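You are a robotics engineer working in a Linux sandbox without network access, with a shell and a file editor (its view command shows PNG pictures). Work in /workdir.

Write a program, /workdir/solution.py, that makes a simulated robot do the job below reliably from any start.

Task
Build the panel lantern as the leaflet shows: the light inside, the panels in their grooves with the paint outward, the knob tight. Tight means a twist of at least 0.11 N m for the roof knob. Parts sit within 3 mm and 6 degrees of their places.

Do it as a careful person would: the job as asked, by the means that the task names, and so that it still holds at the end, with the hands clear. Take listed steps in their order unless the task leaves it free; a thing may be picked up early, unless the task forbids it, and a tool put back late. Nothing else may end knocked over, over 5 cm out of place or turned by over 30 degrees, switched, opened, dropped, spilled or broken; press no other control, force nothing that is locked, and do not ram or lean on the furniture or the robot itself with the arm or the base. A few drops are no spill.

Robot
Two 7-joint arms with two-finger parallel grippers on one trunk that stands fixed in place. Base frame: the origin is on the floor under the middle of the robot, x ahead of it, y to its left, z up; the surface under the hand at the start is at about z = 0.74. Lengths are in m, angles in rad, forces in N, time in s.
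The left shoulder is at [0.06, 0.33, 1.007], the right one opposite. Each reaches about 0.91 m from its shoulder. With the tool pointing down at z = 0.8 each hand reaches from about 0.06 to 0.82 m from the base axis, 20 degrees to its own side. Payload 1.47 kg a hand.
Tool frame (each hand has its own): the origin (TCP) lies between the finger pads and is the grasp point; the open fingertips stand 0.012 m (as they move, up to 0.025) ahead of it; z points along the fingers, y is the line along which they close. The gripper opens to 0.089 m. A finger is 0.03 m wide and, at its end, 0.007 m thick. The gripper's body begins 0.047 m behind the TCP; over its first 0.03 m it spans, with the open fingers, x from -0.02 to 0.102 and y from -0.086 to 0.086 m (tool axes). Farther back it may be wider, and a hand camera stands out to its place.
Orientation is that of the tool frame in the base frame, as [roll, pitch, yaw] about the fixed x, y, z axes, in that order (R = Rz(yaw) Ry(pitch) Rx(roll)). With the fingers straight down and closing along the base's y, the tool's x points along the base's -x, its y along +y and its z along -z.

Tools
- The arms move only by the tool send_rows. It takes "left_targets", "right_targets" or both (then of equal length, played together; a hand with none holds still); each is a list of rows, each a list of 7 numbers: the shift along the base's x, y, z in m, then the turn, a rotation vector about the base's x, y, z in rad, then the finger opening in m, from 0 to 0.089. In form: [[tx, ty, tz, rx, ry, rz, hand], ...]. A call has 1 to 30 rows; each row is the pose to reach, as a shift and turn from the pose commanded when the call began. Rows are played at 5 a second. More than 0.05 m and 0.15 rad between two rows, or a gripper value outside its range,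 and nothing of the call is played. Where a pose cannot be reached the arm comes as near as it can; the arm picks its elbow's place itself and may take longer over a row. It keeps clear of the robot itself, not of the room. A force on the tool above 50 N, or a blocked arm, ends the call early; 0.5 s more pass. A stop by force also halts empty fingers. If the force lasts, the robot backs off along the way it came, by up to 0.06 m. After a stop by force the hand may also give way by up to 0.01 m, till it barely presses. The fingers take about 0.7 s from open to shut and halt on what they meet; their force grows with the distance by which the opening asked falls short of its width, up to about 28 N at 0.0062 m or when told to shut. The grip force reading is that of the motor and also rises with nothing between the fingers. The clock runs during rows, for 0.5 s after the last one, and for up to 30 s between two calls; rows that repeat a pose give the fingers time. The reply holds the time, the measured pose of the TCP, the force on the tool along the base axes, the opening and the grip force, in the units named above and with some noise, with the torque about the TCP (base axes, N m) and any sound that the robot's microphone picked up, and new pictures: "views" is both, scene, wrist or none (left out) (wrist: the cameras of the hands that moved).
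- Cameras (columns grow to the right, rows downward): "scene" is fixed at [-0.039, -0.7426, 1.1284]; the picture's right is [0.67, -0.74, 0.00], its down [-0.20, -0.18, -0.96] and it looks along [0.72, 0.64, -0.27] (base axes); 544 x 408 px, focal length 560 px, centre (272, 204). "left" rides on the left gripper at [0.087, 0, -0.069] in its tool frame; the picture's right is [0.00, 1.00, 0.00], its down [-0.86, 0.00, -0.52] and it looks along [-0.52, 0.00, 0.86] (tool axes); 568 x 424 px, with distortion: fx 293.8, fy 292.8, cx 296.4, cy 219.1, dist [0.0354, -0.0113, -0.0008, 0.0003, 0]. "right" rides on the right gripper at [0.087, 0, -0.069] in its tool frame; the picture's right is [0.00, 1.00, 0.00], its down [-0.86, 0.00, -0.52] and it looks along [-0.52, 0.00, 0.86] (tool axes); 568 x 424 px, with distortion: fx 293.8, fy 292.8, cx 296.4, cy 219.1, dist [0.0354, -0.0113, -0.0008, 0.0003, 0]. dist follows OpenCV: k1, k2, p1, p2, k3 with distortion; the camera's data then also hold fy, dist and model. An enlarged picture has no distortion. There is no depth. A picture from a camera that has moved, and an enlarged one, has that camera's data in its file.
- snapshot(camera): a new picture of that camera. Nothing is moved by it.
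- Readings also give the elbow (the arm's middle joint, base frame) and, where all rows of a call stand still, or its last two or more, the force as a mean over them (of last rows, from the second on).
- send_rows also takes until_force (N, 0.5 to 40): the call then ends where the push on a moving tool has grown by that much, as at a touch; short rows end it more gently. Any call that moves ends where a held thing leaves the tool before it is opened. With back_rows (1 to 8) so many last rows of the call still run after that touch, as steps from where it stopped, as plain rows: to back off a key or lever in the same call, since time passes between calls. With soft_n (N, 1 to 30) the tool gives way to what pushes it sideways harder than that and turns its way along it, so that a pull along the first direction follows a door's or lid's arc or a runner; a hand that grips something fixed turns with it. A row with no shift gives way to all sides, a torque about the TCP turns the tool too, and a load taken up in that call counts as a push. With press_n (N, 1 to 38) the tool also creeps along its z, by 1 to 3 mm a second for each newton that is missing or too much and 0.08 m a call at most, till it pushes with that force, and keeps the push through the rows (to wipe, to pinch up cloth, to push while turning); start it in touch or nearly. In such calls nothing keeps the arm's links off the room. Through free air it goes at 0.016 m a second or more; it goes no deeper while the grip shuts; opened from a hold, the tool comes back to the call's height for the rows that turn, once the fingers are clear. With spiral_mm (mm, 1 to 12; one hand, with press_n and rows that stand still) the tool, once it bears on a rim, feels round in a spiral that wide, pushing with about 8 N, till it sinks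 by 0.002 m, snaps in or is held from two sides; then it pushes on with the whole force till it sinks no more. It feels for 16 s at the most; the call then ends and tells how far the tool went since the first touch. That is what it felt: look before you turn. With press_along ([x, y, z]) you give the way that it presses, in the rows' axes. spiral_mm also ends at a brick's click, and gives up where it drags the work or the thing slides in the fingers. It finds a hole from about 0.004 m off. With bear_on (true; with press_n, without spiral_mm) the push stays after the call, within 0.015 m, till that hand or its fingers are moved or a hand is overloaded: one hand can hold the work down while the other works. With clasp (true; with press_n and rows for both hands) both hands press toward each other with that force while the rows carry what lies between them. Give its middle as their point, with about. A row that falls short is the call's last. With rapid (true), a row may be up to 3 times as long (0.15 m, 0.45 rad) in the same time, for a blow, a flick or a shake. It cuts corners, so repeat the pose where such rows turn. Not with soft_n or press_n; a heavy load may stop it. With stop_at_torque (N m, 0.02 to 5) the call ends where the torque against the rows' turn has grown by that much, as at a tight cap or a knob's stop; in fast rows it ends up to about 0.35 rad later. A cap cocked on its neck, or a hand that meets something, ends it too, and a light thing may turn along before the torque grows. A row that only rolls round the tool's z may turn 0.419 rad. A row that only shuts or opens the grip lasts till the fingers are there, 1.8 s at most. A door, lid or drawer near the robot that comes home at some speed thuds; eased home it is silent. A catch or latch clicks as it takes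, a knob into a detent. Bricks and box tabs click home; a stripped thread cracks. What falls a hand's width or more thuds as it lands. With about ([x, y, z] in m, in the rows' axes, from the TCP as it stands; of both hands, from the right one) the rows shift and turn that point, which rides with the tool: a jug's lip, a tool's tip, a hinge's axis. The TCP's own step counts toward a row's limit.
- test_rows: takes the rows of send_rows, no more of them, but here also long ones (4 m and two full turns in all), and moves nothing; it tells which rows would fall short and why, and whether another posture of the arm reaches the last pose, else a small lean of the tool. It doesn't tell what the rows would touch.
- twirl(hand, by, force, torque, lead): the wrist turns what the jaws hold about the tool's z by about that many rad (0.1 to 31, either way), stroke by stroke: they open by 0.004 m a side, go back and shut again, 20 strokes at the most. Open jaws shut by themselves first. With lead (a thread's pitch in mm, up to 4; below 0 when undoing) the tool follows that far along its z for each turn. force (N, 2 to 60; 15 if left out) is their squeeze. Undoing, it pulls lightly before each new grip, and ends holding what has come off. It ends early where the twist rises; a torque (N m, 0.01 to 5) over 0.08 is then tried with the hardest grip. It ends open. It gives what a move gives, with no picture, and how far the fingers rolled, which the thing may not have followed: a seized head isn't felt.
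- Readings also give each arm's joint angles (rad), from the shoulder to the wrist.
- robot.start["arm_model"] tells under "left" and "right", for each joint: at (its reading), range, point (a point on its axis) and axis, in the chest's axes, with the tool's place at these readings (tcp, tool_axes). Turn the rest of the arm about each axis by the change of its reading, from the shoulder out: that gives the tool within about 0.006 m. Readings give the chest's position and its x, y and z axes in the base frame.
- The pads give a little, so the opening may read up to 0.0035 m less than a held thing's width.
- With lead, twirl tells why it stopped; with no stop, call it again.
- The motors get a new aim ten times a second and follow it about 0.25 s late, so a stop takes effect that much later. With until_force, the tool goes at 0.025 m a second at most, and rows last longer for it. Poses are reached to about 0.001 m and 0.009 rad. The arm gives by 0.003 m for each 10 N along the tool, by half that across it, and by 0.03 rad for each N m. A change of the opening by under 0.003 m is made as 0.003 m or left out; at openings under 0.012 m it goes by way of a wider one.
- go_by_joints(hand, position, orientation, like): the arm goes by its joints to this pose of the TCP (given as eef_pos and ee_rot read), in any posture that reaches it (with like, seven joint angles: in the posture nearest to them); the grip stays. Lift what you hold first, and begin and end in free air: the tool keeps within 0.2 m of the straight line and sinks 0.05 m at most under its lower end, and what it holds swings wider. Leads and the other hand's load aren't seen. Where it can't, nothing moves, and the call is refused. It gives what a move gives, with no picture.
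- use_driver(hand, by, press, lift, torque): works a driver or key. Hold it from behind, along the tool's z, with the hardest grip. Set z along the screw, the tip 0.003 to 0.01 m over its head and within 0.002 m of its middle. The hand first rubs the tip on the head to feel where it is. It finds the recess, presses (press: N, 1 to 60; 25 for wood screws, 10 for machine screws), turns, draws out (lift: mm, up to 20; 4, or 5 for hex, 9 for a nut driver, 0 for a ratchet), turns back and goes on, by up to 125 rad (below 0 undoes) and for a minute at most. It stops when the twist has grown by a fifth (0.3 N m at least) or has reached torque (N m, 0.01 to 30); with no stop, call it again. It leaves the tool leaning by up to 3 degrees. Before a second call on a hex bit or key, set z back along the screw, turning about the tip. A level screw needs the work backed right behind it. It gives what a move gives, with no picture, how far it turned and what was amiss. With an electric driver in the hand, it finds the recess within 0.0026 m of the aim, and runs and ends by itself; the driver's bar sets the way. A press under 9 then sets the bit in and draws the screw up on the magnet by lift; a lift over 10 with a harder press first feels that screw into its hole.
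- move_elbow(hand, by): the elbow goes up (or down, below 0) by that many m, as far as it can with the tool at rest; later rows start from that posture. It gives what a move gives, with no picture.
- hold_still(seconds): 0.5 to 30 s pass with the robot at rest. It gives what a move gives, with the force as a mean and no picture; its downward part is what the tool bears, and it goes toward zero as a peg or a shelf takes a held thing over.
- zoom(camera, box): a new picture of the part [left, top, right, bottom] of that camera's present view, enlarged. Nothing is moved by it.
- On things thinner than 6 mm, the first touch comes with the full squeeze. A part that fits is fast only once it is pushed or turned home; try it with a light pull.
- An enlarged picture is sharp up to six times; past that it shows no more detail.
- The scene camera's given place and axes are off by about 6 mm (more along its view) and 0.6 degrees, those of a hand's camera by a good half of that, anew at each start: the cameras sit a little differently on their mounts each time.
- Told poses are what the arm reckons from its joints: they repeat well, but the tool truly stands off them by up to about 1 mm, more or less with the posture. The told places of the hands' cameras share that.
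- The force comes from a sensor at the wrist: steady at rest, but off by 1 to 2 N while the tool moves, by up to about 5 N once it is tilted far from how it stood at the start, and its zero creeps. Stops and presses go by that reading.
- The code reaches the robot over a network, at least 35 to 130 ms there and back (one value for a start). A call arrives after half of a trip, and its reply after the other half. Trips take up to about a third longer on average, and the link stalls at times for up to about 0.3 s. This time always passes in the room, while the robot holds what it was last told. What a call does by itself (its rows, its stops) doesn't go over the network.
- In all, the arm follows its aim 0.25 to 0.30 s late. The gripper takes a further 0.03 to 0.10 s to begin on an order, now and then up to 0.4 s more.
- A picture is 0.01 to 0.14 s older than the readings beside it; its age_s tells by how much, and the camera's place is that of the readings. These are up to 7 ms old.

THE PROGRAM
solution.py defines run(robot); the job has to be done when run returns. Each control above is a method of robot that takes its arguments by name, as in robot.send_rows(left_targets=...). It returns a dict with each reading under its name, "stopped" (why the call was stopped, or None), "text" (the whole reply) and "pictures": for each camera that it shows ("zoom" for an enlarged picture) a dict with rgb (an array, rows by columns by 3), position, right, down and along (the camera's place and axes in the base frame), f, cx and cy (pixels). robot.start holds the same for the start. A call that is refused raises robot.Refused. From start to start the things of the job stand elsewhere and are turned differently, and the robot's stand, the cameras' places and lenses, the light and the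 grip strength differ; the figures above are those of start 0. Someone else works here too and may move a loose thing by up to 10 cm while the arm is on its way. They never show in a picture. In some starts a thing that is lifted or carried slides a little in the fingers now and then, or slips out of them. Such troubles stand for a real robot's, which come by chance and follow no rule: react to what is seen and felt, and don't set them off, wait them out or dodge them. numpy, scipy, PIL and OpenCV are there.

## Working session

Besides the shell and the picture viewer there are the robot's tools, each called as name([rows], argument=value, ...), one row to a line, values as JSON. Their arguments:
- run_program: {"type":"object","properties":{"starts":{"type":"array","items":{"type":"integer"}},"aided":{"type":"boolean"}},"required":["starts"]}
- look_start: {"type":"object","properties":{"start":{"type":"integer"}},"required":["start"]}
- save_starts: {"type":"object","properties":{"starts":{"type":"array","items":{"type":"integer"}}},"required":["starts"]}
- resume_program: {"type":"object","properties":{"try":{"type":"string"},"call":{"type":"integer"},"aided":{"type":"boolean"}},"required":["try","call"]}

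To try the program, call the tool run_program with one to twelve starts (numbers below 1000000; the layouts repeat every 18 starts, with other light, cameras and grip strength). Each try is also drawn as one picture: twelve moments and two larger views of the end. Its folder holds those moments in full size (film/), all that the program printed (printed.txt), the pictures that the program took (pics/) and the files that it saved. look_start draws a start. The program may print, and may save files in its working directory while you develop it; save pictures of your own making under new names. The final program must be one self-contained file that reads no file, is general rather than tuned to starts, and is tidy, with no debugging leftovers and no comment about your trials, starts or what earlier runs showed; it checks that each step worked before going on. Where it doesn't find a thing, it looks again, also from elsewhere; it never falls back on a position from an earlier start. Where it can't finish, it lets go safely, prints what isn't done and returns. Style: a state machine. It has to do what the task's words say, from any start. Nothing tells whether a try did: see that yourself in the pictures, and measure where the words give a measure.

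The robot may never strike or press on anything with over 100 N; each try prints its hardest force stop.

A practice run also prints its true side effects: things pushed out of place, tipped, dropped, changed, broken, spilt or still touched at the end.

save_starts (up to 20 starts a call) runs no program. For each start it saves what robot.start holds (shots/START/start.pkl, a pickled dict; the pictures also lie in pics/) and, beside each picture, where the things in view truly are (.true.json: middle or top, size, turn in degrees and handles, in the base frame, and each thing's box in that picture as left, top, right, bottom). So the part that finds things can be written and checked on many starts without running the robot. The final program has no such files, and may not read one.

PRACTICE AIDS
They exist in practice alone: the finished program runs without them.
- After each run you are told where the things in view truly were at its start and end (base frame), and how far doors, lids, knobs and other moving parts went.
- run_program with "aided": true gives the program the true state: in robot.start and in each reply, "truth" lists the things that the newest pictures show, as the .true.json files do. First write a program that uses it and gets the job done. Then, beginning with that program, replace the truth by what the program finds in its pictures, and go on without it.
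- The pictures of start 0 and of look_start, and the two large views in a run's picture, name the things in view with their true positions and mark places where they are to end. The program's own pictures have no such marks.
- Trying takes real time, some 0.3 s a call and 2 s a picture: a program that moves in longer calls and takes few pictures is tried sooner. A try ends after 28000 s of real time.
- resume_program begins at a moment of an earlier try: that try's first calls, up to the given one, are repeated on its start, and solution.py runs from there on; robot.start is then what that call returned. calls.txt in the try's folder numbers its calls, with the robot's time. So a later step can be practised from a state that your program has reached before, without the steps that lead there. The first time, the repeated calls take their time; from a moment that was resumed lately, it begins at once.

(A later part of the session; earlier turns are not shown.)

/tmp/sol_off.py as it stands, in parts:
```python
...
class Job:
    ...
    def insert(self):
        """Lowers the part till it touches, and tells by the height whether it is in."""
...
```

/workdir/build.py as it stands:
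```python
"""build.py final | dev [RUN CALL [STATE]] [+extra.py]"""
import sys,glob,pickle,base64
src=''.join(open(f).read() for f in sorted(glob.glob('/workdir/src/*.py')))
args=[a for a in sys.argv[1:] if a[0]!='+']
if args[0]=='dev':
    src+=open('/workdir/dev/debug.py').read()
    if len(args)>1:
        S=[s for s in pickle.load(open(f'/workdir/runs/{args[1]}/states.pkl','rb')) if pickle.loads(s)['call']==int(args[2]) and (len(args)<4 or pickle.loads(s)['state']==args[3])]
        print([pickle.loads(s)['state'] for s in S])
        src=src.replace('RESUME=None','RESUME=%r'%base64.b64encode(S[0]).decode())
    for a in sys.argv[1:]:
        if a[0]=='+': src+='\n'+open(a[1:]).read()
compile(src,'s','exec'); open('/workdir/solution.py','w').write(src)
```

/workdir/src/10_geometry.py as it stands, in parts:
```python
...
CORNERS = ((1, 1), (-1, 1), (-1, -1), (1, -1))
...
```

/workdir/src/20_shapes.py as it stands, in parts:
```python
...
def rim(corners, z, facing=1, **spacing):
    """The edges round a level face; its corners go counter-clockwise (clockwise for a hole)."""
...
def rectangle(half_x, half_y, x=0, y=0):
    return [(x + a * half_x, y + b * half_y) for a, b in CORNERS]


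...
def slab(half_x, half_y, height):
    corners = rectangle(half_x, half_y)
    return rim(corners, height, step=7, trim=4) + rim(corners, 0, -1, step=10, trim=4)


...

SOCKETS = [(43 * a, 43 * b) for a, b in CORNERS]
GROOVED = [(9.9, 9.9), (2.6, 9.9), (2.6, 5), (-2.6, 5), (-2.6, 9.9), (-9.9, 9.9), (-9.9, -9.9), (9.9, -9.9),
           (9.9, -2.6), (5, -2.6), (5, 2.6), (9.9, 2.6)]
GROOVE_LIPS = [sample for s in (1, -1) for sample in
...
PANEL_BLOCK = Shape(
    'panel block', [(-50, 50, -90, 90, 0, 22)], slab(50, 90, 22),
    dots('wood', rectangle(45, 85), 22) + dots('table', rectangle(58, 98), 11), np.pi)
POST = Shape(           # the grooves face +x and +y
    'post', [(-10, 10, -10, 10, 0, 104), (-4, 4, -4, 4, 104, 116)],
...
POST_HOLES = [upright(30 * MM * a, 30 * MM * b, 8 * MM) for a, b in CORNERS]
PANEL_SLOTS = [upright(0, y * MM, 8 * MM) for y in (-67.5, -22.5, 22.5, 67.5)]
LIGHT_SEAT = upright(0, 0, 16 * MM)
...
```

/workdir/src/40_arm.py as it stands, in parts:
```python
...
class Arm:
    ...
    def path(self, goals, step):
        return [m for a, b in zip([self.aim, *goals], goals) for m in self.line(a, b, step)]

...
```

```bash
cd /workdir && head -c 29000 src/70_job.py
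```

```text
# ---------------------------------------------------------------- the job

State = enum.Enum('State', 'SURVEY HUNT ARRANGE DRAG CHOOSE PICK ALIGN INSERT GAUGE SCREW RELEASE CHECK RECOVER FINISH END')


class Step(collections.namedtuple('Step', 'name parts host seat')):
    def is_done(self):
        return any(t.seat is not None and length((t.seat - self.seat)[:3, 3]) < MM for t in self.parts)


OVERVIEWS = [(0, 0), (0.07, 0.06), (-0.05, 0.14)]      # ahead, aside
STATIONS = [(0, 30), (70, -5), (-70, -5)]           # turn and tilt of the hand, in degrees, for a fallen part
TWIST = 0.15                                        # N m, for the knob
STANDING = freedom(1.5, 1.5, 0.5, 1, 1, 3)          # a part in a block or in the lantern
TOLERANCE = {LIGHT: 0.35 * MM, POST: 0.25 * MM, PANEL: 0.25 * MM, ROOF: 1 * MM, KNOB: 0.4 * MM}
HOME = {LIGHT: 2.4 * MM, POST: 5 * MM, PANEL: 8 * MM, ROOF: 4 * MM, KNOB: 9.5 * MM}      # a touch lower down means "in"
SEARCH = [(0, 0), (0, 0), (1.8, 0), (-1.8, 0), (0, 1.8), (0, -1.8), (3.2, 1), (-3.2, -1), (2, -2), (-2, 2), (4.5, 0), (-4.5, 0)]


class Job:
    MOST_TROUBLES = 30
    MOST_RETRIES = 7

    def __init__(self, robot):
        self.link = Link(robot)
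        self.arms = [Arm(self.link, 'left'), Arm(self.link, 'right')]
        self.bench = bench = Bench()
        self.planner = Planner(bench, self.arms)
        self.steps = ([Step('the light', [bench.light], bench.base, LIGHT_SEAT)]
                      + [Step(f'post {k + 1}', bench.posts, bench.base, m) for k, m in enumerate(POST_SEATS)]
                      + [Step(f'panel {k + 1}', bench.panels, bench.base, m) for k, m in enumerate(PANEL_SEATS)]
                      + [Step('the roof', [bench.roof], bench.base, ROOF_SEAT),
                         Step('the knob', [bench.knob], bench.roof, KNOB_SEAT)])
        self.state = State.SURVEY
        self.move = None
        self.troubles = 0
        self.retries = 0            # troubles since the last part went in
        self.surveys = 0            # in a row
        self.missing = set()        # parts hunted in vain since then

    def open_steps(self):
        return [step for step in self.steps if not step.is_done()]

    def run(self):
        while self.state is not State.END:
            try:
                self.state = getattr(self, self.state.name.lower())()
            except Trouble as trouble:
                print(f'{self.state.name}: {trouble}')
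                self.troubles += 1
                self.retries += 1
                self.state = State.RECOVER if self.troubles <= self.MOST_TROUBLES else State.FINISH

    # ------------------------------------------------------------ getting about

    def body(self, arm):
        """Points of the hand and of what it holds, in the tool frame."""
        held = [carry(t.local, t.shape.skin) for t in self.bench.all if t.carrier is arm]
        return np.concatenate([hand_skin(arm.opening)] + held)

    def travel(self, arm, goal):
        across, down = self.planner.route(arm, goal, self.body(arm))
        arm.parked = False
        arm.move(*across)
        if down and arm.feel(*down, force=6):
            raise Trouble(f'the {arm.side} hand met something on its way down')

    def unwind(self, arm, tilt=10 * DEG):
        """Lifts the hand well above all things and sets the arm's joints there for this tilt of the tool."""
        arm.play(arm.path(self.planner.way_up(arm, arm.aim, self.body(arm)), 0.035))
        heading = arm.bearing(arm.aim[:3, 3])
        out = 0.5 if is_level(arm.aim) or tilt > 60 * DEG else 0.36
        high = tool_pose(arm.shoulder + (out * np.cos(heading), out * np.sin(heading), 0.08), heading, tilt)
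        arm.play(arm.path([shifted(arm.aim, high[:3, 3] - arm.aim[:3, 3])], 0.035))
        arm.unwind(high)
        arm.parked = False

    def park(self, arm):
        if not arm.parked:
            if arm.wound_up:
                self.unwind(arm)
            self.travel(arm, tool_pose((0.38, arm.sign * 0.42, 1.08), 0, 30 * DEG))
            arm.parked = True

    def take_turn(self, arm):
        """Gets the other arm out of the way, and this one into shape."""
        self.park(self.arms[arm is self.arms[0]])
        if arm.wound_up and not self.move:
            self.unwind(arm)
        return arm

    def nearest_arm(self, place):
        return self.take_turn(min(self.arms, key=lambda arm: length(place - arm.shoulder)))

    # ------------------------------------------------------------ looking

    def overview(self, ahead=0.0, aside=0.0):
        """One picture from each hand, high above the table."""
        shots = []
        for arm in sorted(self.arms, key=lambda arm: arm.parked):
            view = arm.drawn_in(tool_pose((0.51 + ahead, arm.sign * (0.19 + aside) - 0.06, 1.11), 0, 30 * DEG))
            if arm.table_colour is None:
                arm.unwind(view)
            else:
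                self.travel(arm, view)
            shots.append(arm.snapshot())
            if arm.table_colour is None:
                arm.table_colour = shots[-1].table_colour()
        return shots

    def calibrate(self, arm):
        """Finds how the camera sits on the hand, from several views of the base."""
        bench, base, shots = self.bench, self.bench.base, []
        self.take_turn(arm)
        for turn, tilt, distance in ((0, 30, 0.24), (50, 35, 0.22), (90, 5, 0.24), (-45, 30, 0.32), (-90, 10, 0.24)):
            self.travel(arm, self.planner.vantage(arm, base.place, turn * DEG, tilt * DEG, distance))
            shots.append(arm.zoom(base.points, 20))
            result = fit(shots, BASE, upright(*base.place[:2], TABLE_Z, yaw_of(base.pose)), freedom(10, 10, 0, 0, 0, 10),
                         bench.things([base]), 8 * MM, mount_slack=freedom(3, 3, 4, 0.6, 0.6, 0.6))
            if result.share < 0.65:
                arm.mount = np.eye(4)
                raise Trouble(f'the {arm.side} camera does not show the base where it should be')
            base.pose = result.pose
        arm.calibrated = True

    def survey(self):
        """Sees that each loose thing is where it was, and looks for those that are not."""
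        bench = self.bench
        shots = self.overview(*OVERVIEWS[self.surveys % len(OVERVIEWS)])
        self.surveys += 1
        for arm in self.arms[::-1]:
            if not arm.calibrated:
                if not any(bench.find([shot], bench.base) for shot in sorted(shots, key=lambda shot: shot.arm is not arm)):
                    raise Trouble('the base is not seen')
                self.calibrate(arm)
        if bench.table is None:
            bench.outline_table(shots)
        loose = [t for t in bench.all if t.carrier is None and t.shape not in (POST, PANEL) and t not in bench.fallen]
        for thing in loose:
            if thing not in bench.lost and thing.stands and thing is not bench.leaflet:
                fits = [result for result in (bench.fit([shot], thing) for shot in shots) if result.count >= 20]
                if fits and max(result.share for result in fits) < 0.6:
                    bench.lost.add(thing)
        for thing in loose:
            if thing in bench.lost:
                bench.find(shots, thing)
        if not any(post.carrier is bench.post_block for post in bench.posts):
            bench.lost.discard(bench.post_block)
        if bench.lost - bench.fallen and self.surveys % len(OVERVIEWS):
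            return State.SURVEY
        if bench.lost - set(bench.parts):
            raise Trouble('not found: ' + ', '.join(t.shape.name for t in bench.lost))
        self.surveys = 0
        return State.HUNT

    def stereo_views(self, arm, spot, turn, tilt):
        """Five pictures of all round a spot: from one place, and from four sides of there."""
        arm.opening = arm.OPEN
        middle = arm.drawn_in(shifted(self.planner.vantage(arm, spot, turn, tilt, 0.24), 0.03 * UP), 0.04)
        right, down = (middle @ arm.camera)[:3, :2].T
        around, shots = spot + skin(boxes((-100, 100, -100, 100, 0, 0), (0, 0, 0, 0, 0, 100)), 0.1), []
        for by in (0 * UP, down, -down, right, -right):
            self.travel(arm, self.planner.roomy(arm, shifted(middle, 0.04 * by), hand_skin(arm.OPEN)))
            shots.append(arm.zoom(around, 0))
        return shots

    def look_round(self, part, spot, hunches):
        """The pose of a lost part near a spot, from up to three sides, or None."""
        bench, arm = self.bench, self.nearest_arm(spot)
        shots, cloud, best = [], np.zeros((0, 2, 3)), None
        for station, (turn, tilt) in enumerate(STATIONS):
            views = self.stereo_views(arm, spot, turn * DEG, tilt * DEG)
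            for thing in bench.things() if not station else ():
                if thing.carrier is not bench.base and views[0].sees(thing.points, ()).mean() > 0.5:
                    bench.refit(views[:3], thing, *((ON_TABLE, 5 * MM) if thing.stands else (STANDING, 2 * MM)))
            shots += views[1:]
            cloud = bench.unexplained(np.concatenate([cloud, point_cloud(views)]))
            merit, best = bench.locate(part, shots, cloud, hunches + [best] * (best is not None))
            if merit > (1, 0.7, 0.45)[station]:
                return best
            if merit > 0.4:
                spot = np.array([*carry(best, part.shape.middle)[:2], spot[2]])
            elif not hunches and not any(len(clump) > 25 and np.ptp(clump[:, 0], axis=0).max() < 0.2 for clump in clumps(cloud)):
                break
        return None

    def hunt(self):
        """Looks for a lost part where it was last, and then all over the table."""
        bench = self.bench
        part = next((t for t in bench.parts if t in bench.lost - self.missing), None)
        if part is None:
            return State.ARRANGE
        step = self.open_steps()[0]
        seat = step.host.pose @ step.seat
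        spots = sorted(grid((0.54, 0.7), np.arange(-0.5, 0.25, 0.18), TABLE_Z + 0.02).reshape(-1, 3),
                       key=lambda spot: length(spot - part.middle))
        places = [(spot, []) for spot in spots]
        if part in bench.fallen:
            places.insert(0, (np.array([*part.middle[:2], TABLE_Z + 0.02]), [seat]))
        for spot, hunches in places:
            m = self.look_round(part, spot, hunches)
            if m is not None:
                bench.lost.discard(part)
                bench.fallen.discard(part)
                part.pose = m
                if part in step.parts and part is not bench.knob and alike(part.shape, m, seat, 2.5 * MM):
                    part.build_in(step.host, step.seat)
                return State.HUNT
        print(f'A {part.shape.name} is not found.')
        self.missing.add(part)
        return State.HUNT

    def miss(self, part):
        """A part is not where it was: a survey finds it if it has only been slid along, else a hunt."""
        if self.retries or not part.stands or part.shape is POST:
            self.bench.lose(part)
        raise Trouble(f'the {part.shape.name} is not where it was')

    def study(self, part):
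        """Looks at a part from near by: where it is, and how its grooves or its paint face."""
        bench, arm = self.bench, self.nearest_arm(part.place)
        middle = carry(part.pose, (0, 0, 0.6 * part.shape.height))
        if part.shape is PANEL:
            middle += 0.07 * part.pose[:3, 1] * np.sign(part.pose[:3, 1] @ arm.inward(part.pose))
        self.travel(arm, self.planner.vantage(arm, middle, (0, 25, -25)[self.retries % 3] * DEG))
        if part.carrier and not bench.refit([arm.zoom(part.carrier.points, 20)], part.carrier, ON_TABLE, 5 * MM):
            raise Trouble(f'the {part.carrier.shape.name} is not where it was')
        shot = arm.zoom(part.points, 15)
        if not bench.refit([shot], part, *((STANDING, 2.5 * MM) if part.carrier else (ON_TABLE, 5 * MM))):
            self.miss(part)
        if part.shape is POST:
            part.pose = grooves_ahead(shot, part.pose)
        if part.shape is PANEL:
            face = carry(part.pose, grid(np.arange(-30, 31, 3) * MM, [0.0], 0.0) + np.arange(60, 85, 3)[:, None] * MM * UP)
            painted = shot.sample(shot.colours['wood'], shot.project(face)).mean() < 0.5
            if painted != (carry(inverse(part.pose), shot.eye[:3, 3])[1] < 0):
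                part.pose = part.pose @ upright(0, 0, 0, np.pi)

    def look_at_held(self, shot):
        """Measures how the part sits in the fingers; it may have slid or swung."""
        move = self.move
        part, pads = move.part, move.grasp.pads
        slack = move.grasp.slack * ((1, 1, 0, 1, 0.25, 1) if move.gauged else 1)
        others = self.bench.things([part, move.host])
        slides = ([(aside, 0, 0) for aside in (0, 2, -2)] + [(0, 0, swing) for swing in (3, -3, 6, -6, 10, -10)]
                  + [(0, down, 0) for down in np.arange(4, move.grasp.overlap / MM, 4)])
        guesses = (shifted(part.pose @ pads @ pose((0, aside * MM, 0), (0, swing * DEG, 0)) @ inverse(pads), -down * MM * UP)
                   for aside, down, swing in slides)
        result = best_fit([shot], part.shape, guesses, slack, others, (2 if part.shape is PANEL else 3.5) * MM, pads)
        if result.share >= 0.5:
            move.gauged &= length(result.pose[:3, 3] - part.place) < 2 * MM
            part.pose = result.pose
        elif move.host or move.is_empty:
            raise Trouble(f'the {part.shape.name} is not seen in the fingers')

    def look_at_seat(self, shot):
        """Measures where the part has to go."""
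        move, bench = self.move, self.bench
        if move.host is None:
            return move.seat
        if not bench.refit([shot], move.host, freedom(3, 3, 0.7, 0, 0, 2), 5 * MM):
            raise Trouble(f'the {move.host.shape.name} is not where it was')
        target = move.target
        if move.part.shape is PANEL and move.host is bench.base:
            grooves = []
            for side in (-1, 1):
                post = min(bench.posts, key=lambda t: length(t.place - carry(target, (side * 43 * MM, 0, 0))))
                top = carry(post.pose, np.array([(*corner, 104) for corner in GROOVED]) * MM)
                if shot.sees(top, bench.things([post])).mean() > 0.25:
                    bench.refit([shot], post, freedom(0.5, 0.5, 0.2, 0.4, 0.4, 1.5), 1.2 * MM)
                grooves.append(min(carry(post.pose, np.array([(6, 0, 104), (0, 6, 104)]) * MM),
                                   key=lambda p: length((p - target[:3, 3])[:2])))
            (x, y, _), (dx, dy, _) = np.mean(grooves, axis=0), grooves[1] - grooves[0]
            target = upright(x, y, target[2, 3], np.arctan2(dy, dx))
        return target

    # ------------------------------------------------------------ bringing the base within reach

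    def arrange(self):
        bench, planner = self.bench, self.planner
        if planner.base_spare(bench.base.pose) > 0.006:
            return State.CHOOSE
        swept = np.concatenate([bench.base.points[::7] + place - bench.base.place for place in planner.base_path()])
        for thing in (bench.light, bench.knob):
            if thing.carrier is None and thing not in bench.lost and distance_to(swept, thing.pose, thing.shape.solids).min() < 0.015:
                self.study(thing)
                self.move = planner.move_aside(thing, keep_off=swept)
                if self.move is None:
                    raise Trouble(f'the {thing.shape.name} is in the way of the base')
                return State.PICK
        return State.DRAG

    def drag(self):
        """Slides the base by shut fingers in its recess."""
        bench, base, arm = self.bench, self.bench.base, self.nearest_arm(self.bench.base.place)
        path = self.planner.base_path()

        def in_recess(place, tilt):
            m = tool_pose(place + UP * (16 * MM + 9 * MM * np.sin(tilt)), arm.bearing(base.place), tilt)
            return shifted(m, -tip_ahead(0) * m[:3, 2])

        tilt = next((t for t in (0, 10 * DEG, 20 * DEG) if arm.reaches(shifted(in_recess(base.place, t), 0.04 * UP), 0.004)),
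                    30 * DEG)
        arm.opening = 0.0
        self.travel(arm, shifted(in_recess(base.place, tilt), 0.04 * UP))
        if not bench.refit([arm.zoom(base.points, 20)], base):
            raise Trouble('the base is not where it was')
        floor = in_recess(base.place, tilt)
        arm.move(shifted(floor, 0.012 * UP))
        if not arm.feel(shifted(floor, -4 * MM * UP), force=4, step=2 * MM) or arm.pose[2, 3] > floor[2, 3] + 3 * MM:
            raise Trouble('the fingers did not find the recess')
        start, way = shifted(arm.aim, 2 * MM * UP), path[-1] - path[0]
        places = path + [path[-1] + 7 * MM * way / length(way)]
        if arm.play([shifted(start, place - path[0]) for place in places], until_force=10):
            raise Trouble('the base does not slide')
        arm.move(shifted(arm.aim, 0.04 * UP - 4 * MM * way / length(way)))
        base.pose = shifted(base.pose, way)
        self.travel(arm, self.planner.vantage(arm, base.place))
        if not bench.find([arm.snapshot()], base, base.place[:2] - 0.03, base.place[:2] + 0.03):
            raise Trouble('the base is not seen after sliding it')
        return State.ARRANGE

    # ------------------------------------------------------------ one part after the other

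    def choose(self):
        """Takes the next step's nearest part, a stray one first; it is stood up first if it can't go in as it lies."""
        if not self.open_steps():
            return State.FINISH
        step, planner = self.open_steps()[0], self.planner
        parts = [t for t in step.parts if t.seat is None and t not in self.bench.lost]
        if not parts:
            return State.HUNT if self.bench.lost - self.missing else State.FINISH
        for part in sorted(parts, key=lambda t: (t.carrier is not None,
                                                 min(length(t.place - arm.shoulder) for arm in self.arms))):
            is_upright = lean_of(part.pose) < 10 * DEG
            if is_upright:
                self.study(part)
            ready = is_upright or part.shape not in (POST, PANEL)
            self.move = ready and planner.move_in(part, step.host, step.seat) or planner.move_aside(part)
            if self.move:
                return State.PICK
        raise Trouble(f'there is no way to take the {parts[0].shape.name}')

    def pick(self):
        move, bench = self.move, self.bench
        part, grasp, arm = move.part, move.grasp, self.take_turn(move.arm)
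        back = way_back(part.pose @ grasp.tool)
        arm.opening = grasp.opening
        self.travel(arm, arm.drawn_in(shifted(part.pose @ grasp.tool, 0.04 * back), 0.003))
        shot = arm.zoom(part.points, 40 if part.carrier else 10)
        if part.carrier:
            bench.refit([shot], part.carrier, freedom(3, 3, 0, 0, 0, 1), 4 * MM)
        if not bench.refit([shot], part, *((ON_TABLE, 4 * MM) if part.stands else (STANDING, 2.5 * MM))):
            self.miss(part)
        goal = part.pose @ grasp.tool
        if arm.feel(shifted(goal, 0.03 * back), goal, force=6) and length((arm.pose - goal)[:3, 3]) > 2.5 * MM:
            arm.move(shifted(arm.aim, 0.025 * back))
            self.miss(part)
        if part.shape is PANEL and grasp.width > 0.07:      # its thin edges are reached by feeling for what it lies on
            reach_out = (tip_ahead(grasp.width) - tip_ahead(grasp.opening)) * -goal[2, 2]
            floor = arm.feel(shifted(goal, -(reach_out + 1.5 * MM) * back), force=3, step=MM)
            arm.move(shifted(arm.aim, (reach_out + 0.4 * MM) * back) if floor else goal)
        arm.set_fingers(0)
        if move.is_empty or arm.gap > grasp.width + 2 * MM:
            arm.set_fingers(grasp.opening)
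            arm.move(shifted(arm.aim, 0.025 * back))
            self.miss(part)
        if part is bench.knob and length(part.place - carry(bench.roof.pose, KNOB_SEAT[:3, 3])) < 8 * MM:
            self.unscrew()
        part.carrier, part.local = arm, inverse(grasp.tool)
        arm.move(shifted(arm.aim, 0.022 * back), step=8 * MM)
        return State.ALIGN

    def unscrew(self):
        arm = self.move.arm
        for _ in range(5):
            arm.twirl(-31, 0.3)
            if arm.gap < self.move.grasp.width + 2 * MM:
                arm.opening = 0.0
                return
        raise Trouble('the knob does not come off')

    def align(self):
        """Brings the part just above its seat, by pictures that show both."""
        move = self.move
        part, arm = move.part, self.take_turn(move.arm)
        foot = part.shape.skin[part.shape.skin[:, 2] == 0]
        tolerance = TOLERANCE[part.shape] if move.host else 2 * MM
        hover = shifted(move.target @ inverse(part.local), (move.entry + 4 * MM) * UP)
        if is_level(hover) != is_level(arm.aim):
            self.unwind(arm, tool_angles(hover)[1])
        if length((hover - arm.aim)[:2, 3]) > 0.015 or arm.aim[2, 3] > hover[2, 3] + 0.04:
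            arm.parked = False
            arm.move(*self.planner.route(arm, hover, self.body(arm))[0])
        for _ in range(5):
            around = carry(move.target, skin(boxes((-54, 54, -40, 40, 0, 0))) + move.entry * UP)
            shot = arm.zoom(np.concatenate([part.points, around]))
            self.look_at_held(shot)
            move.goal = self.look_at_seat(shot) @ inverse(part.local)
            search = tolerance * np.array([*SEARCH[move.tries], 0]) @ upright(0, 0, 0, tool_angles(move.goal)[0])[:3, :3].T
            hover = shifted(move.goal, (move.entry + 3 * MM) * UP + search)
            off = carry(hover @ part.local, foot) - carry(part.pose, foot)
            inside = off[:, 2].min() > 6 * MM and np.abs(off[:, :2]).max() < 2 * MM
            if inside or np.abs(off[:, :2]).max() < 1.4 * tolerance and np.abs(off[:, 2]).max() < 2 * MM:
                break
            if off[:, 2].min() < -8 * MM:
                way = [m for m in self.planner.way_up(arm, hover, self.body(arm))[::-1] if m[2, 3] < arm.aim[2, 3]]
                if arm.feel(*way, shifted(hover, 2 * MM * UP), force=4):
                    return State.GAUGE if move.host else State.INSERT
            else:
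                arm.home_in(hover, carry(part.local, foot), tolerance)
        return State.INSERT

    def height_left(self):
        return self.move.arm.pose[2, 3] - self.move.goal[2, 3]

    def at_height(self, height):
        """The pose straight above or below the present one that leaves the part so high over its seat."""
        return shifted(self.move.arm.aim, (height - self.height_left()) * UP)

    def insert(self):
        """Lowers the part till it touches, and tells by the height whether it is in."""
        move, arm = self.move, self.move.arm
        if move.host is None:
            arm.feel(self.at_height(-0.015), force=3, step=2 * MM)
            return State.RELEASE
        home = HOME[move.part.shape]
        touched = self.height_left() > move.entry and arm.feel(self.at_height(move.entry - 4 * MM), force=3, step=MM)
        for force in (4, 7):
            if not touched or home <= self.height_left() < move.entry - 3 * MM:
                touched = arm.feel(self.at_height(-7 * MM), force=force, step=3 * MM)
        if touched and self.height_left() < home:
            return State.SCREW if move.host is self.bench.roof else State.RELEASE
        move.tries += 1
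        if move.tries == len(SEARCH):
            raise Trouble(f'the {move.part.shape.name} does not go in')
        if not move.gauged or abs(self.height_left() - move.entry) > 1.5 * MM:
            return State.GAUGE
        arm.move(self.at_height(move.entry + 0.028), step=0.015)
        return State.ALIGN

    def gauge(self):
        """Touches down beside the seat, which tells how far the part hangs down; a panel with either end."""
        move, arm, part = self.move, self.move.arm, self.move.part
        above = self.at_height(max(self.height_left(), move.entry) + 8 * MM)
        arm.move(above, step=0.015)
        ends = (9, -9) if move.entry == ENTRY[PANEL] else [0]
        lows = []
        for end in ends:
            beside = shifted(above, 7.5 * MM * above[:3, 1] + end * MM * part.pose[:3, 0])
            arm.move(beside, step=0.015)
            if not arm.feel(self.at_height(move.entry - 5 * MM), force=3, step=2 * MM):
                raise Trouble(f'the {part.shape.name} does not touch down where it should')
            lows.append(self.height_left() - move.entry)
            arm.move(beside)
        swing = (lows[0] - lows[-1]) / (61 * MM)        # from the lower corner to the edge of the other post
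        lower = (max(lows) - 37.5 * MM * abs(swing)) * UP
        part.pose = shifted(part.pose @ move.grasp.pads @ pose(turn=swing * move.grasp.pads[1, :3])
                            @ inverse(move.grasp.pads), -lower)
        move.gauged = True
        arm.move(shifted(above, 0.02 * UP))
        return State.ALIGN

    def screw(self):
        """Runs the knob down lightly, so that the lantern does not turn along, and then draws it tight."""
        move, bench, arm = self.move, self.bench, self.move.arm
        tight = False
        for _ in range(7):
            tight = arm.twirl(31, 0.07) and arm.twirl(1, TWIST)
            if tight:
                break
        move.part.build_in(bench.roof, KNOB_SEAT)
        self.move = None
        shot = arm.zoom(bench.roof.points)
        seen = bench.refit([shot], bench.roof) and bench.refit([shot], bench.knob, freedom(0.3, 0.3, 4, 0.1, 0.1, 0), 5 * MM)
        if not (tight and seen and length((bench.knob.local - KNOB_SEAT)[:3, 3]) < 2.5 * MM):
            bench.lose(bench.knob)
            raise Trouble('the knob is not tight in its place')
        return State.CHOOSE

    def release(self):
        move = self.move
        part, arm = move.part, move.arm
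        if part.shape is POST and move.host is self.bench.base:
            outward = move.target[:3, :3] @ (-1, -1, 0)
            arm.move(shifted(arm.aim, 0.8 * MM * outward + 0.5 * MM * UP))
        part.ride_with(move.host)
        arm.set_fingers(move.grasp.width + 0.014)
        arm.move(shifted(arm.aim, 0.025 * way_back(arm.aim)), step=0.012)
        part.local = move.seat
        if move.host is self.bench.base:
            part.build_in(move.host, move.seat)
            return State.CHECK
        self.move = None
        if move.host is None and not part.stands:
            self.bench.lose(part)
        return State.HUNT

    def check(self):
        """Sees that the new part sits in its seat."""
        bench, part, arm = self.bench, self.move.part, self.move.arm
        self.move = None
        for turn, tilt in ((0, 30), (50, 15), (-50, 15)):
            self.travel(arm, self.planner.vantage(arm, bench.base.place + 0.1 * UP, turn * DEG, tilt * DEG, 0.18))
            shot = arm.zoom(np.concatenate([part.points, bench.base.points]))
            if bench.refit([shot], bench.base) and bench.refit([shot], part, STANDING, 2 * MM):
                self.retries, self.missing = 0, set()
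                return State.CHOOSE
        bench.lose(part)
        raise Trouble(f'the {part.shape.name} is not seen in its place')

    def recover(self):
        """Looks round anew; a part that is still in the hand gets a second try, and is then set down first."""
        move, self.move = self.move, None
        if move and move.part.carrier is move.arm:
            if move.is_empty:
                self.bench.lose(move.part)
            else:
                self.move = self.move_on(move)
        if self.retries >= self.MOST_RETRIES or any(t.carrier in self.arms for t in self.bench.parts) and not self.move:
            return State.FINISH
        return State.ALIGN if self.move else State.SURVEY

    def move_on(self, move):
        arm, part = move.arm, move.part
        arm.play(arm.path(self.planner.way_up(arm, arm.aim, self.body(arm)) or [arm.aim], 0.02))
        if move.is_first:
            move.tries, move.gauged, move.is_first = 0, False, False
            return move
        grasp = move.grasp._replace(tool=inverse(part.local))
        return self.planner.move_aside(part, grasp, slots=move.host is self.bench.base)

    def let_go(self, arm, part):
        """Sets a part down on the table, or else on whatever is under it."""
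        spots = self.planner.free_spots(part, arm, np.zeros((0, 3)))
        if spots:
            above = shifted(arm.aim, (spots[0][1] - part.middle) * (1, 1, 0))
            arm.play(arm.path(self.planner.route(arm, above, self.body(arm))[0], 0.035))
        arm.feel(shifted(arm.aim, (TABLE_Z - 0.01 - part.points[:, 2].min()) * UP), force=4)
        arm.set_fingers(arm.gap + 0.014)
        part.ride_with(None)

    def finish(self):
        for arm in self.arms:
            try:
                for part in [t for t in self.bench.parts if t.carrier is arm]:
                    self.let_go(arm, part)
                self.park(a
```

```bash
cd /workdir && tail -c +29001 src/70_job.py; cat dev/debug.py dev/drop.py dev/ed.py dev/h0.py dev/off2.py; cat lg.py tr.py
```

```text
rm)
            except Trouble as trouble:
                print(f'FINISH: {trouble}')
        left = ', '.join(step.name for step in self.open_steps())
        print(f'Not done: {left}.' if left else 'The lantern is built.')
        return State.END


def run(robot):
    Job(robot).run()


# ================= development only
import pickle, base64, traceback, sys
_LOG=open('log.txt','w'); _J=[None]; _N=[0]; _SH=[0]; _SNAP=[]; _TRUTH=[None]; _FITS=[]
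def log(*a):
    j=_J[0]; print('%3d %6.1f'%(_N[0],j.link.readings['time_s'] if j else 0),*a,file=_LOG,flush=True)
def _p(m,ref=None):
    if ref is not None: m=inverse(ref)@m
    return '(%.2f %.2f %.2f | %.2f %.2f %.2f)'%(*(m[:3,3]*1000),*np.degrees(Rotation.from_matrix(m[:3,:3]).as_rotvec()))
_call=Link.call
def call(self,name,**kw):
    r=_call(self,name,**kw); _N[0]+=1
    if r.get('truth'): _TRUTH[0]=r['truth']
    if name not in('zoom','snapshot'):
        side=kw.get('hand') or ('left' if 'left_targets' in kw else 'right')
        a=_J[0].arms[side=='right']; m=a.pose; q=a.reading('joint angles')
        o={k:v for k,v in kw.items() if 'targets' not in k and k not in('position','orientation','like','hand')}
        log('  ',name[:4],side[0],len(kw.get(side+'_targets',[])),' '.join('%s=%s'%(k[:7],v) for k,v in o.items()),'at %.1f %.1f %.1f'%tuple(m[:3,3]*1000),'h/t/r %.1f %.1f %.1f'%tuple(np.degrees(tool_angles(m))),'F',a.reading('contact_force'),'Tz',a.reading('ft_torque')[2],'gap %.1f'%(a.gap*1000),'q3 %.1f q5 %.1f q6 %.1f/%.1f q7 %.1f/%.1f'%(q[2],q[4],q[5],a.posture(m)[2],q[6],a.posture(m)[1]),('STOP '+r['stopped'][11:70]) if r['stopped'] else '')
        if name=='twirl' or 'press_n' in kw or 'stop_at_torque' in kw: log('     ',' ; '.join(l for l in r['text'].split('\n') if not l.startswith(('left_','right_','chest','time_s')))[:400])
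        for k,v in r.items():
            if 'sound' in k and v: log('   SOUND',v)
    return r
Link.call=call
_shot=Shot.__init__
def shot_init(self,picture,arm):
    _shot(self,picture,arm); self.n=_N[0]; self.marks={}
    _flush(); _FITS.append(self)
Shot.__init__=shot_init
def _flush():
    for s in _FITS[-3:]:
        if not s.marks or getattr(s,'drawn',None)==list(map(id,s.marks.values())): continue
        k=2; im=cv2.resize(s.rgb[...,::-1].astype(np.uint8),None,fx=k,fy=k,interpolation=cv2.INTER_CUBIC)
        for px in s.marks.values():
            for p in px: cv2.circle(im,tuple(np.round(((p+.5)*k-.5)*16).astype(int).tolist()),16,(0,0,255),-1,cv2.LINE_AA,4)
        cv2.putText(im,str(s.n),(5,25),0,.8,(255,255,255),2)
        cv2.imwrite('ov_%03d.jpg'%s.n,im,[1,85]); s.drawn=list(map(id,s.marks.values()))
    del _FITS[:-3]
_NAMES={'base':'lantern base','roof':'lantern roof','post block':'post block','panel block':'slotted block','light':'battery tea light','knob':'roof knob','post':'grooved post','panel':'poured panel'}
def _vs(shape,m):
    T=_TRUTH[0]
    if not T: return ''
    if isinstance(T,dict): T=T.get('things',sum((v if isinstance(v,list) else v.get('things',[]) for v in T.values() if isinstance(v,(list,dict))),[]))
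    c=carry(m,(0,0,0.0145 if shape is KNOB else shape.height/2)); T=[t for t in T if t['name']==_NAMES.get(shape.name)]
    if not T: return 'T?'
    t=min(T,key=lambda t:length(t['centre']-c))
    return 'T %.1f %.1f %.1f y%.0f t%s'%(*((t['centre']-c)*1000),np.degrees(wrap(t['yaw']*DEG-yaw_of(m),shape.period or 1e-6)),t['tilt'])
_ga=grooves_ahead
_fit=fit
def fit(shots,shape,guess,slack=ON_TABLE,things=(),*a,**kw):
    r=_fit(shots,shape,guess,slack,things,*a,**kw)
    if sys._getframe(3).f_code.co_name!='find' or r.share>0.6: log('    fit',shape.name,[s.n for s in shots],'share %.2f n %d'%(r.share,r.count),'d',_p(r.pose,guess),'at %.1f %.1f %.1f'%tuple(r.pose[:3,3]*1000),('mount '+_p(shots[0].arm.mount)) if 'mount_slack' in kw else '',_vs(shape,r.pose))
    for s in shots:
        key=(shape.name,tuple(np.round(r.pose[:2,3]/0.03)))
        if r.share>=getattr(s,'best',{}).get(key,0):
            s.best={**getattr(s,'best',{}),key:r.share}
            s.marks[key]=s.project(carry(r.pose,visible_edges(s,shape,r.pose,things)[0]))
    return r
def _dump(j):
    T=j.bench.all+j.arms; ix=lambda t:None if t is None else T.index(t); m=j.move
    return dict(call=_N[0],state=j.state.name,things=[(ix(t.carrier),t.local.copy(),t in j.bench.lost) for t in j.bench.all],seats=[t.seat for t in j.bench.all],fallen=[ix(t) for t in j.bench.fallen],table=j.bench.table,
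        arms=[{k:v for k,v in vars(a).items() if k!='link'} for a in j.arms],
        move=m and dict(vars(m),part=ix(m.part),arm=ix(m.arm),host=ix(m.host),grasp=tuple(m.grasp)))
def _restore(robot,d):
    class R: start=dict(robot.start,**{'arm_model':{s:dict(point=[[0,0,0]]) for s in('left','right')},'pictures':{s:dict(f=1,cx=0,cy=0,rgb=np.zeros((2,2,3)),position=[0,0,0],right=[1,0,0],down=[0,1,0],along=[0,0,1]) for s in('left','right')}})
    j=Job(R); j.link.robot=robot; T=j.bench.all+j.arms; ob=lambda i:None if i is None else T[i]
    j.bench.lost=set(); j.bench.table=d['table']; j.state=State[d['state']]
    for t,(c,l,lost) in zip(j.bench.all,d['things']):
        t.carrier,t.local=ob(c),l
        if lost: j.bench.lost.add(t)
    for t,s in zip(j.bench.all,d['seats']): t.seat=s
    j.bench.fallen={T[i] for i in d.get('fallen',[])}
    for a,v in zip(j.arms,d['arms']):
        vars(a).update(v)
        if length((a.aim-a.pose)[:3,3])>0.003: print('aim differs',a.side,a.aim[:3,3],a.pose[:3,3]); a.aim=a.pose
    if d['move']:
        m=d['move']; j.move=Move(ob(m['part']),ob(m['arm']),Grasp(*m['grasp']),ob(m['host']),m['seat'],m['entry'])
        vars(j.move).update({k:v for k,v in m.items() if k not in('part','arm','host','grasp')})
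    _N[0]=d['call']; return j
def _wrap(name):
    f=getattr(Job,name)
    def g(self):
        _SNAP.append(pickle.dumps(_dump(self))); pickle.dump(_SNAP,open('states.pkl','wb'))
        m=self.move
        log(name.upper(),''.join(s.name for s in self.open_steps()[:1]),('%s %s try %d'%(m.arm.side,m.part.shape.name,m.tries)) if m else '')
        try: return f(self)
        except Trouble as t: log('TROUBLE',t); raise
        finally: _flush()
    setattr(Job,name,g)
for _s in State:
    if _s is not State.END: _wrap(_s.name.lower())
_LEFT=[None]; _feel=Arm.feel
def feel(self,*a,**k):
    r=_feel(self,*a,**k); m=_J[0].move
    if m and m.goal is not None: _LEFT[0]=_J[0].height_left()
    return r
Arm.feel=feel
_ins=Job.insert
def _insert(self):
    m=self.move; a=m.arm; f=m.part.shape.skin[m.part.shape.skin[:,2]==0]; T=m.goal@m.part.local
    off=carry(inverse(T),carry(m.part.pose,f))-f
    _LEFT[0]=None; r=_ins(self); log('RESULT',m.part.shape.name,'try',m.tries,r.name,'off x %.2f..%.2f y %.2f..%.2f'%tuple(1000*v for v in(off[:,0].min(),off[:,0].max(),off[:,1].min(),off[:,1].max())),'left %.1f'%(_LEFT[0]*1000)); return r
Job.insert=_insert
RESUME=None
def run(robot):
    j=_J[0]=_restore(robot,pickle.loads(base64.b64decode(RESUME))) if RESUME else Job(robot)
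    try: j.run()
    except Exception: log(traceback.format_exc()); print(traceback.format_exc()[-600:])
    log('END')
_DICE=[None]
def _force_drop(self):
    """opens the fingers somewhere on the way"""
    m=self.move; arm=self.take_turn(m.arm); dice=_DICE[0]
    hover=shifted(m.target@inverse(m.part.local),(m.entry+4*MM)*UP)
    route=self.planner.route(arm,hover,self.body(arm)); path=arm.path(route[0],0.035)+arm.path(route[0][-1:],0.035)[:0]
    k=0 if dice.random()<0.15 else dice.integers(len(path)); path=(path+[path[-1]]*2)[:k+2]
    rows=[[*map(float,(p-arm.aim)[:3,3]),*map(float,turn_between(arm.aim,p)),0.0 if i<k else min(.089,m.grasp.width+0.008)] for i,p in enumerate(path)]
    self.link.call('send_rows',**{arm.side+'_targets':rows[:30]}); arm.aim=arm.pose; arm.opening=0.0; arm.set_fingers(0)
    log('FORCED DROP',m.part.shape.name,k,'of',len(route[0]))
    raise Trouble('forced drop')
_al=Job.align
def _align(self):
    m=self.move
    if _DICE[0] is None: _DICE[0]=np.random.default_rng(int(self.arms[1].mount[0,3]*1e7)%100000+globals().get('SEED',0))
    if not getattr(m,'rolled',0):
        m.rolled=1
        if _WANT(self,m): _force_drop(self)
    return _al(self)
Job.align=_align
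def sub(f,a,b):
    f='/workdir/'+f; s=open(f).read(); assert s.count(a)==1,(f,a[:80],s.count(a)); open(f,'w').write(s.replace(a,b))
def cut(f,a,z,b):
    """replace from a up to (not including) z"""
    f='/workdir/'+f; s=open(f).read(); assert s.count(a)==1,(f,a[:80],s.count(a)); i=s.index(a); j=s.index(z,i+1) if z else len(s); open(f,'w').write(s[:i]+b+s[j:])
G,S,V,A,B,P,J,D='src/10_geometry.py','src/20_shapes.py','src/30_vision.py','src/40_arm.py','src/50_bench.py','src/60_plan.py','src/70_job.py','dev/debug.py'
from off2 import *
def cases(g,pat='022*'):
    for f in sorted(glob.glob(f'/workdir/runs/{pat}/hunt*.pkl'),key=lambda f:(f.split('/')[-2],int(f.split('hunt')[1][:-4]))):
        H=pickle.load(open(f,'rb')); b,arms=world(g,H['state']); shots=[]
        for p in H['near']:
            s=g['Shot'].__new__(g['Shot']); vars(s).update(p); s.arm=arms[p['side']=='right']; s.rgb=cv2.imdecode(p['rgb'],1).astype(np.float32); s.size=np.array(s.rgb.shape[1::-1]); shots.append(s)
        part=b.all[H['part']]; known=[g['carry'](t.pose,(0,0,t.shape.height/2)) for t in b.things() if t.shape is part.shape]
        T=[t for t in H['truth'] if t['name']==NAMES[part.shape.name] and all(np.linalg.norm(t['centre']-k)>0.004 for k in known)]
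        yield f.split('/')[-2][4:].replace('start','')+'/'+f.split('hunt')[1][:-4],H,b,arms,part,shots,T
if __name__=='__main__':
    g=load(); ims=[]
    for name,H,b,arms,part,shots,T in cases(g,sys.argv[1]):
        print(name,part.shape.name,np.round(H['spot'],3)[:2],[(t['centre'],t['tilt']) for t in T],round(shots[0].focal))
        im=cv2.resize(shots[0].rgb[...,::-1].astype(np.uint8),(340,254),interpolation=cv2.INTER_AREA); cv2.putText(im,name+' '+part.shape.name,(3,15),0,.5,(255,255,255),2); ims.append(im)
    while len(ims)%5: ims.append(ims[0]*0)
    cv2.imwrite('/tmp/a.png',np.vstack([np.hstack(ims[i:i+5]) for i in range(0,len(ims),5)]))
from off import *
import json
def states(run): return [pickle.loads(s) for s in pickle.load(open(glob.glob(f'/workdir/runs/{run}*/states.pkl')[0],'rb'))]
def world(g,d):
    b=g['Bench'](); arms=[]
    for v in d['arms']:
        a=FakeArm(v['aim']); vars(a).update(v); arms.append(a)
    T=b.all+arms; b.lost=set(); b.table=d['table']
    for t,(c,l,lost) in zip(b.all,d['things']):
        t.carrier,t.local=(None if c is None else T[c]),l
        if lost: b.lost.add(t)
    for t,s in zip(b.all,d.get('seats',[])): t.seat=s
    b.fallen={T[i] for i in d.get('fallen',[])}
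    return b,arms
def shot(g,run,n,arm,gap=None):
    R=glob.glob(f'/workdir/runs/{run}*')[0]
    calls=[int(l.split()[0]) for l in open(R+'/calls.txt') if l.split()[-1] in('zoom','snapshot')]
    files=sorted(glob.glob(R+'/pics/*.png'),key=lambda f:int(f.split('/')[-1].split('_')[0]))
    f=files[calls.index(n)-len(calls)]
    p=json.load(open(f[:-3]+'json')); p['rgb']=cv2.imread(f)[...,::-1].copy()
    arm.pose=g['camera_pose'](p)@g['inverse'](arm.camera); arm.gap=arm.opening if gap is None else gap
    return g['Shot'](p,arm)
"""lg.py RUN FROM TO [regex-to-drop]  compact log"""
import sys,re,glob
f=glob.glob('/workdir/runs/%s*/log.txt'%sys.argv[1])[0]; a,b=int(sys.argv[2]),int(sys.argv[3]); drop=sys.argv[4] if len(sys.argv)>4 else None
prev=None
for l in open(f):
    m=re.match(r' *(\d+) +([\d.]+) +(.*)',l)
    if not m: print(l.rstrip()[:200]); continue
    if not a<=int(m[1])<=b: continue
    t=m[3]
    if drop and re.search(drop,t): continue
    if re.match(r'send . 3  at',t) and 'STOP' not in t:
        if prev=='d': continue
        prev='d'
    else: prev=None
    t=re.sub(r' q3.*?q7 \S+','',t).replace('h/t/r ','').replace('share ','').replace('until_f=','u')
    t=re.sub(r'(\d\.\d)\d\b(?=[ )])',r'\1',t) if t.startswith('fit') and 0 else t
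    print(m[1],t[:330])
"""tr.py RUNGLOB [n]  lines before each trouble"""
import sys,glob,re
n=int(sys.argv[2]) if len(sys.argv)>2 else 2
for f in sorted(glob.glob('/workdir/runs/%s*/log.txt'%sys.argv[1])):
    L=open(f).read().split('\n')
    for i,l in enumerate(L):
        if 'TROUBLE' in l or 'Traceback' in l:
            print('--',f.split('/')[-2][4:],re.sub(r' +',' ',l)[:120])
            for x in L[max(0,i-n):i]: print('    ',re.sub(r' +',' ',re.sub(r' q3.*?q7 \S+|h/t/r |share ','',x))[:135])
```

```bash
cd /workdir && cp -r src /tmp/src_bak3 && python3 - <<'E'
import sys; sys.path.insert(0,'dev'); from ed import *
sub(S,"""    'panel block', [(-50, 50, -90, 90, 0, 22)], slab(50, 90, 22),
""","""    'panel block', [(-50, 50, -90, 90, 0, 22)],
    slab(50, 90, 22) + [sample for y in SLOTS for sample in rim(rectangle(39, 2.6, 0, y)[::-1], 22, step=10)],
""")
sub(S,"SOCKETS = [(43 * a, 43 * b) for a, b in CORNERS]\n","SOCKETS = [(43 * a, 43 * b) for a, b in CORNERS]\nSLOTS = (-67.5, -22.5, 22.5, 67.5)\n")
sub(S,"for y in (-67.5, -22.5, 22.5, 67.5)]","for y in SLOTS]")
E
python3 build.py dev; cat dev/off.py dev/t3.py dev/t4.py dev/h2.py; ls runs | tail -20; ls runs/022*6 | head -30
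```

```text
import sys,pickle,glob,time,numpy as np,cv2
sys.path[:0]=['/workdir','/workdir/dev']
from mont import mont
def load(*nums):
    g={}
    src=''.join(open(f).read() for f in sorted(glob.glob('/workdir/src/*.py')) if not nums or int(f.split('/')[-1][:2]) in nums)
    open('/tmp/sol_off.py','w').write(src)
    exec(compile(src,'/tmp/sol_off.py','exec'),g); return g
class FakeArm:
    def __init__(s,tool,gap=0.089): s.pose=tool; s.gap=gap; s.mount=np.eye(4); s.table_colour=None
NAMES={'base':'lantern base','roof':'lantern roof','post block':'post block','panel block':'slotted block','light':'battery tea light','knob':'roof knob','post':'grooved post','panel':'poured panel'}
def draw(g,shot,items,k=2,things=()):
    im=cv2.resize(shot.rgb[...,::-1].astype(np.uint8),None,fx=k,fy=k,interpolation=cv2.INTER_CUBIC)
    for shape,m in items:
        if len(shape.edges): pts=g['visible_edges'](shot,shape,m,things)[0]
        else: pts=np.array([p for c,p in shape.probes])
        for p in shot.project(g['carry'](m,pts)): cv2.circle(im,tuple(np.round(((p+.5)*k-.5)*16).astype(int).tolist()),18,(0,0,255),-1,cv2.LINE_AA,4)
    return im
from off import *
import truth
g=load(10,20,30,40,50); globals().update(g)
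out={}
for s in (0,4,8,9,12,13,14,16):
    L=pickle.load(open(f'/workdir/runs/008_start{s}/log.pkl','rb'))
    shots=[]; T={}
    for side,pic,tool,tr in L:
        a=FakeArm(tool); sh=Shot(pic,a); a.table_colour=sh.table_colour(); shots.append(sh)
        for t in tr: T[t['name']]=t
    B=Bench(); t0=time.time(); o=''
    B.outline_table(shots)
    for th in B.all[:7]:
        ok=B.find(shots,th); shape=th.shape
        tr=T.get(NAMES.get(shape.name),dict(centre=[0,0,0],yaw=0))
        o+=' %s%s(%.0f,%.0f,%.0f)'%('' if ok else 'LOST ',shape.name,*((th.place[:2]-tr['centre'][:2])*1000),np.degrees(wrap(yaw_of(th.pose)-np.radians(tr['yaw']),shape.period or 1e-6)))
    print(s,o,'%.1fs'%(time.time()-t0),np.round(B.table[:,0].min(0),3),np.round(B.table[:,0].max(0),3))
from off import *
import truth
g=load(10,20,30,40,50,60); globals().update(g)
class R: pass
FRONT={}
def world(s):
    r=R(); r.start=truth.start(s); link=Link(r); arms=[Arm(link,'left'),Arm(link,'right')]
    T=truth.load(s); B=Bench()
    for th in B.all[:6]:
        t=T.get(NAMES[th.shape.name])
        if not t: continue
        t=t[0]; th.pose=upright(*t['centre'][:2],TABLE_Z,np.radians(t['yaw'])); B.lost.discard(th)
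    if B.post_block in B.lost:
        P=np.array([t['centre'] for t in T['grooved post']]); B.post_block.pose=upright(*P.mean(0)[:2],TABLE_Z,np.radians(T['grooved post'][0]['yaw'])); B.lost.discard(B.post_block)
    for p,t in zip(B.posts,T['grooved post']): p.pose=upright(*t['centre'][:2],.748,np.radians(t['yaw']))
    big=max(t.points[:,0].max() for t in B.things() if abs(t.place[1])<0.3 and t is not B.knob)
    B.leaflet.pose=upright(max(0.78,big+0.015),-0.02,TABLE_Z); B.lost.discard(B.leaflet)
    front=min(0.46,min(t.points[:,0].min() for t in B.things())-0.01)
    B.table=np.array([[[front,-.66]],[[.86,-.66]],[[.86,.3]],[[front,.3]]],np.float32)
    return B,arms,Planner(B,arms)
def show(m): 
    if m is None: return 'NONE'
    a=tool_angles(m.part.pose@m.grasp.tool); b=tool_angles(m.target@m.grasp.tool)
    return '%s%.0f>%.0f/%.0f'%(m.arm.side[0],*np.degrees([a[0],b[0],a[1]]))
def do(m): m.part.carrier=m.host; m.part.local=m.seat
if __name__=='__main__':
  for s in range(18):
    B,arms,P=world(s); t0=time.time(); o='%d '%s
    if P.base_spare(B.base.pose)<0.006:
        try:
            path=P.base_path(); o+='drag %s '%np.round((path[-1]-path[0])[:2]*1000)
            for th in (B.light,B.knob):
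                if min(distance_to(th.points,upright(*p,yaw_of(B.base.pose)),BASE.solids).min() for p in path)<0.012:
                    m=P.move_aside(th,[c for p in path[::2] for c in carry(upright(*p,yaw_of(B.base.pose)),BASE.skin[::40])]); o+='aside %s %s '%(th.shape.name,show(m))
                    if m: do(m)
            B.base.pose=upright(*path[-1],yaw_of(B.base.pose))
        except Trouble as e: o+='NO PATH '
    steps=[([B.light],B.base,LIGHT_SEAT)]+[(B.posts,B.base,x) for x in POST_SEATS]+[(B.panels,B.base,x) for x in PANEL_SEATS]+[([B.roof],B.base,ROOF_SEAT),([B.knob],B.roof,upright(0,0,.028))]
    for parts,host,seat in steps:
        parts=[p for p in parts if p.carrier is not host]
        part=min(parts,key=lambda p:min(length(p.place-a.shoulder) for a in arms))
        m=P.best_move(part,FOR_BUILDING[part.shape],host,[seat],ENTRY[part.shape])
        if m is None:
            m=P.move_aside(part); o+='[%s %s] '%(part.shape.name,show(m))
            if m: do(m); m=P.best_move(part,FOR_BUILDING[part.shape],host,[seat],ENTRY[part.shape])
        o+=show(m)+' '
        part.carrier=host; part.local=seat
    print(o,'%.0fs'%(time.time()-t0),flush=True)
from h0 import *
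g=load(); globals().update({k:v for k,v in g.items() if k[0]!='_'}); ims=[]; C=pickle.load(open('/tmp/clouds.pkl','rb'))
for i,(name,H,b,arms,part,shots,T) in enumerate(cases(g,sys.argv[1])):
    if len(sys.argv)>2 and str(i) not in sys.argv[2:]: continue
    t0=time.time(); P=thinned(C[name]); shape=part.shape; hc=0.0145 if shape is KNOB else shape.height/2
    P=P[np.min([distance_to(P,t.pose,t.shape.solids) for t in b.things()],0)>0.003]
    opts=[]
    for cl in [c for c in clumps(P) if len(c)>=10][:4]:
        for m in poses_in(cl,shape,shots[0].eye[:3,3]):
            r=fit(shots,shape,m,freedom(3,3,3,4,4,4),b.things(),3*MM,pose((0,0,hc)))
            cover=(np.abs(distance_to(P,r.pose,shape.solids))<2*MM).sum()
            e=min((np.linalg.norm(carry(r.pose,(0,0,hc))-t['centre'])*1000,np.degrees(lean_of(r.pose))-t['tilt']) for t in T)
            opts.append((r.share,r.count,cover,len(cl),e,r.pose))
    opts.sort(key=lambda o:-o[0]); print(i,name,shape.name,'%.0fs'%(time.time()-t0),' | '.join('%.2f n%d c%d/%d e %.0f %.0f'%(*o[:4],*o[4]) for o in opts[:4]))
    im=draw(g,shots[0],[(shape,o[5]) for o in opts[:1]],1,b.things()); cv2.putText(im,name,(3,15),0,.5,(255,255,255),2); ims.append(im)
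pickle.dump(ims,open('/tmp/ims.pkl','wb'))
015_start3
016_start3
017_start3
018_start3
019_start3
020_start3
021_start0
021_start1
021_start2
021_start4
021_start5
021_start6
021_start7
021_start8
022_start1
022_start2
022_start3
022_start6
022_start8
022_start9
calls.txt
film
film.png
log.txt
ov_004.jpg
ov_007.jpg
ov_009.jpg
ov_011.jpg
ov_013.jpg
ov_015.jpg
ov_018.jpg
ov_020.jpg
ov_022.jpg
ov_024.jpg
ov_026.jpg
ov_028.jpg
ov_030.jpg
ov_034.jpg
ov_040.jpg
ov_043.jpg
ov_045.jpg
ov_047.jpg
ov_049.jpg
ov_051.jpg
ov_054.jpg
pics
printed.txt
solution.py
states.pkl
```

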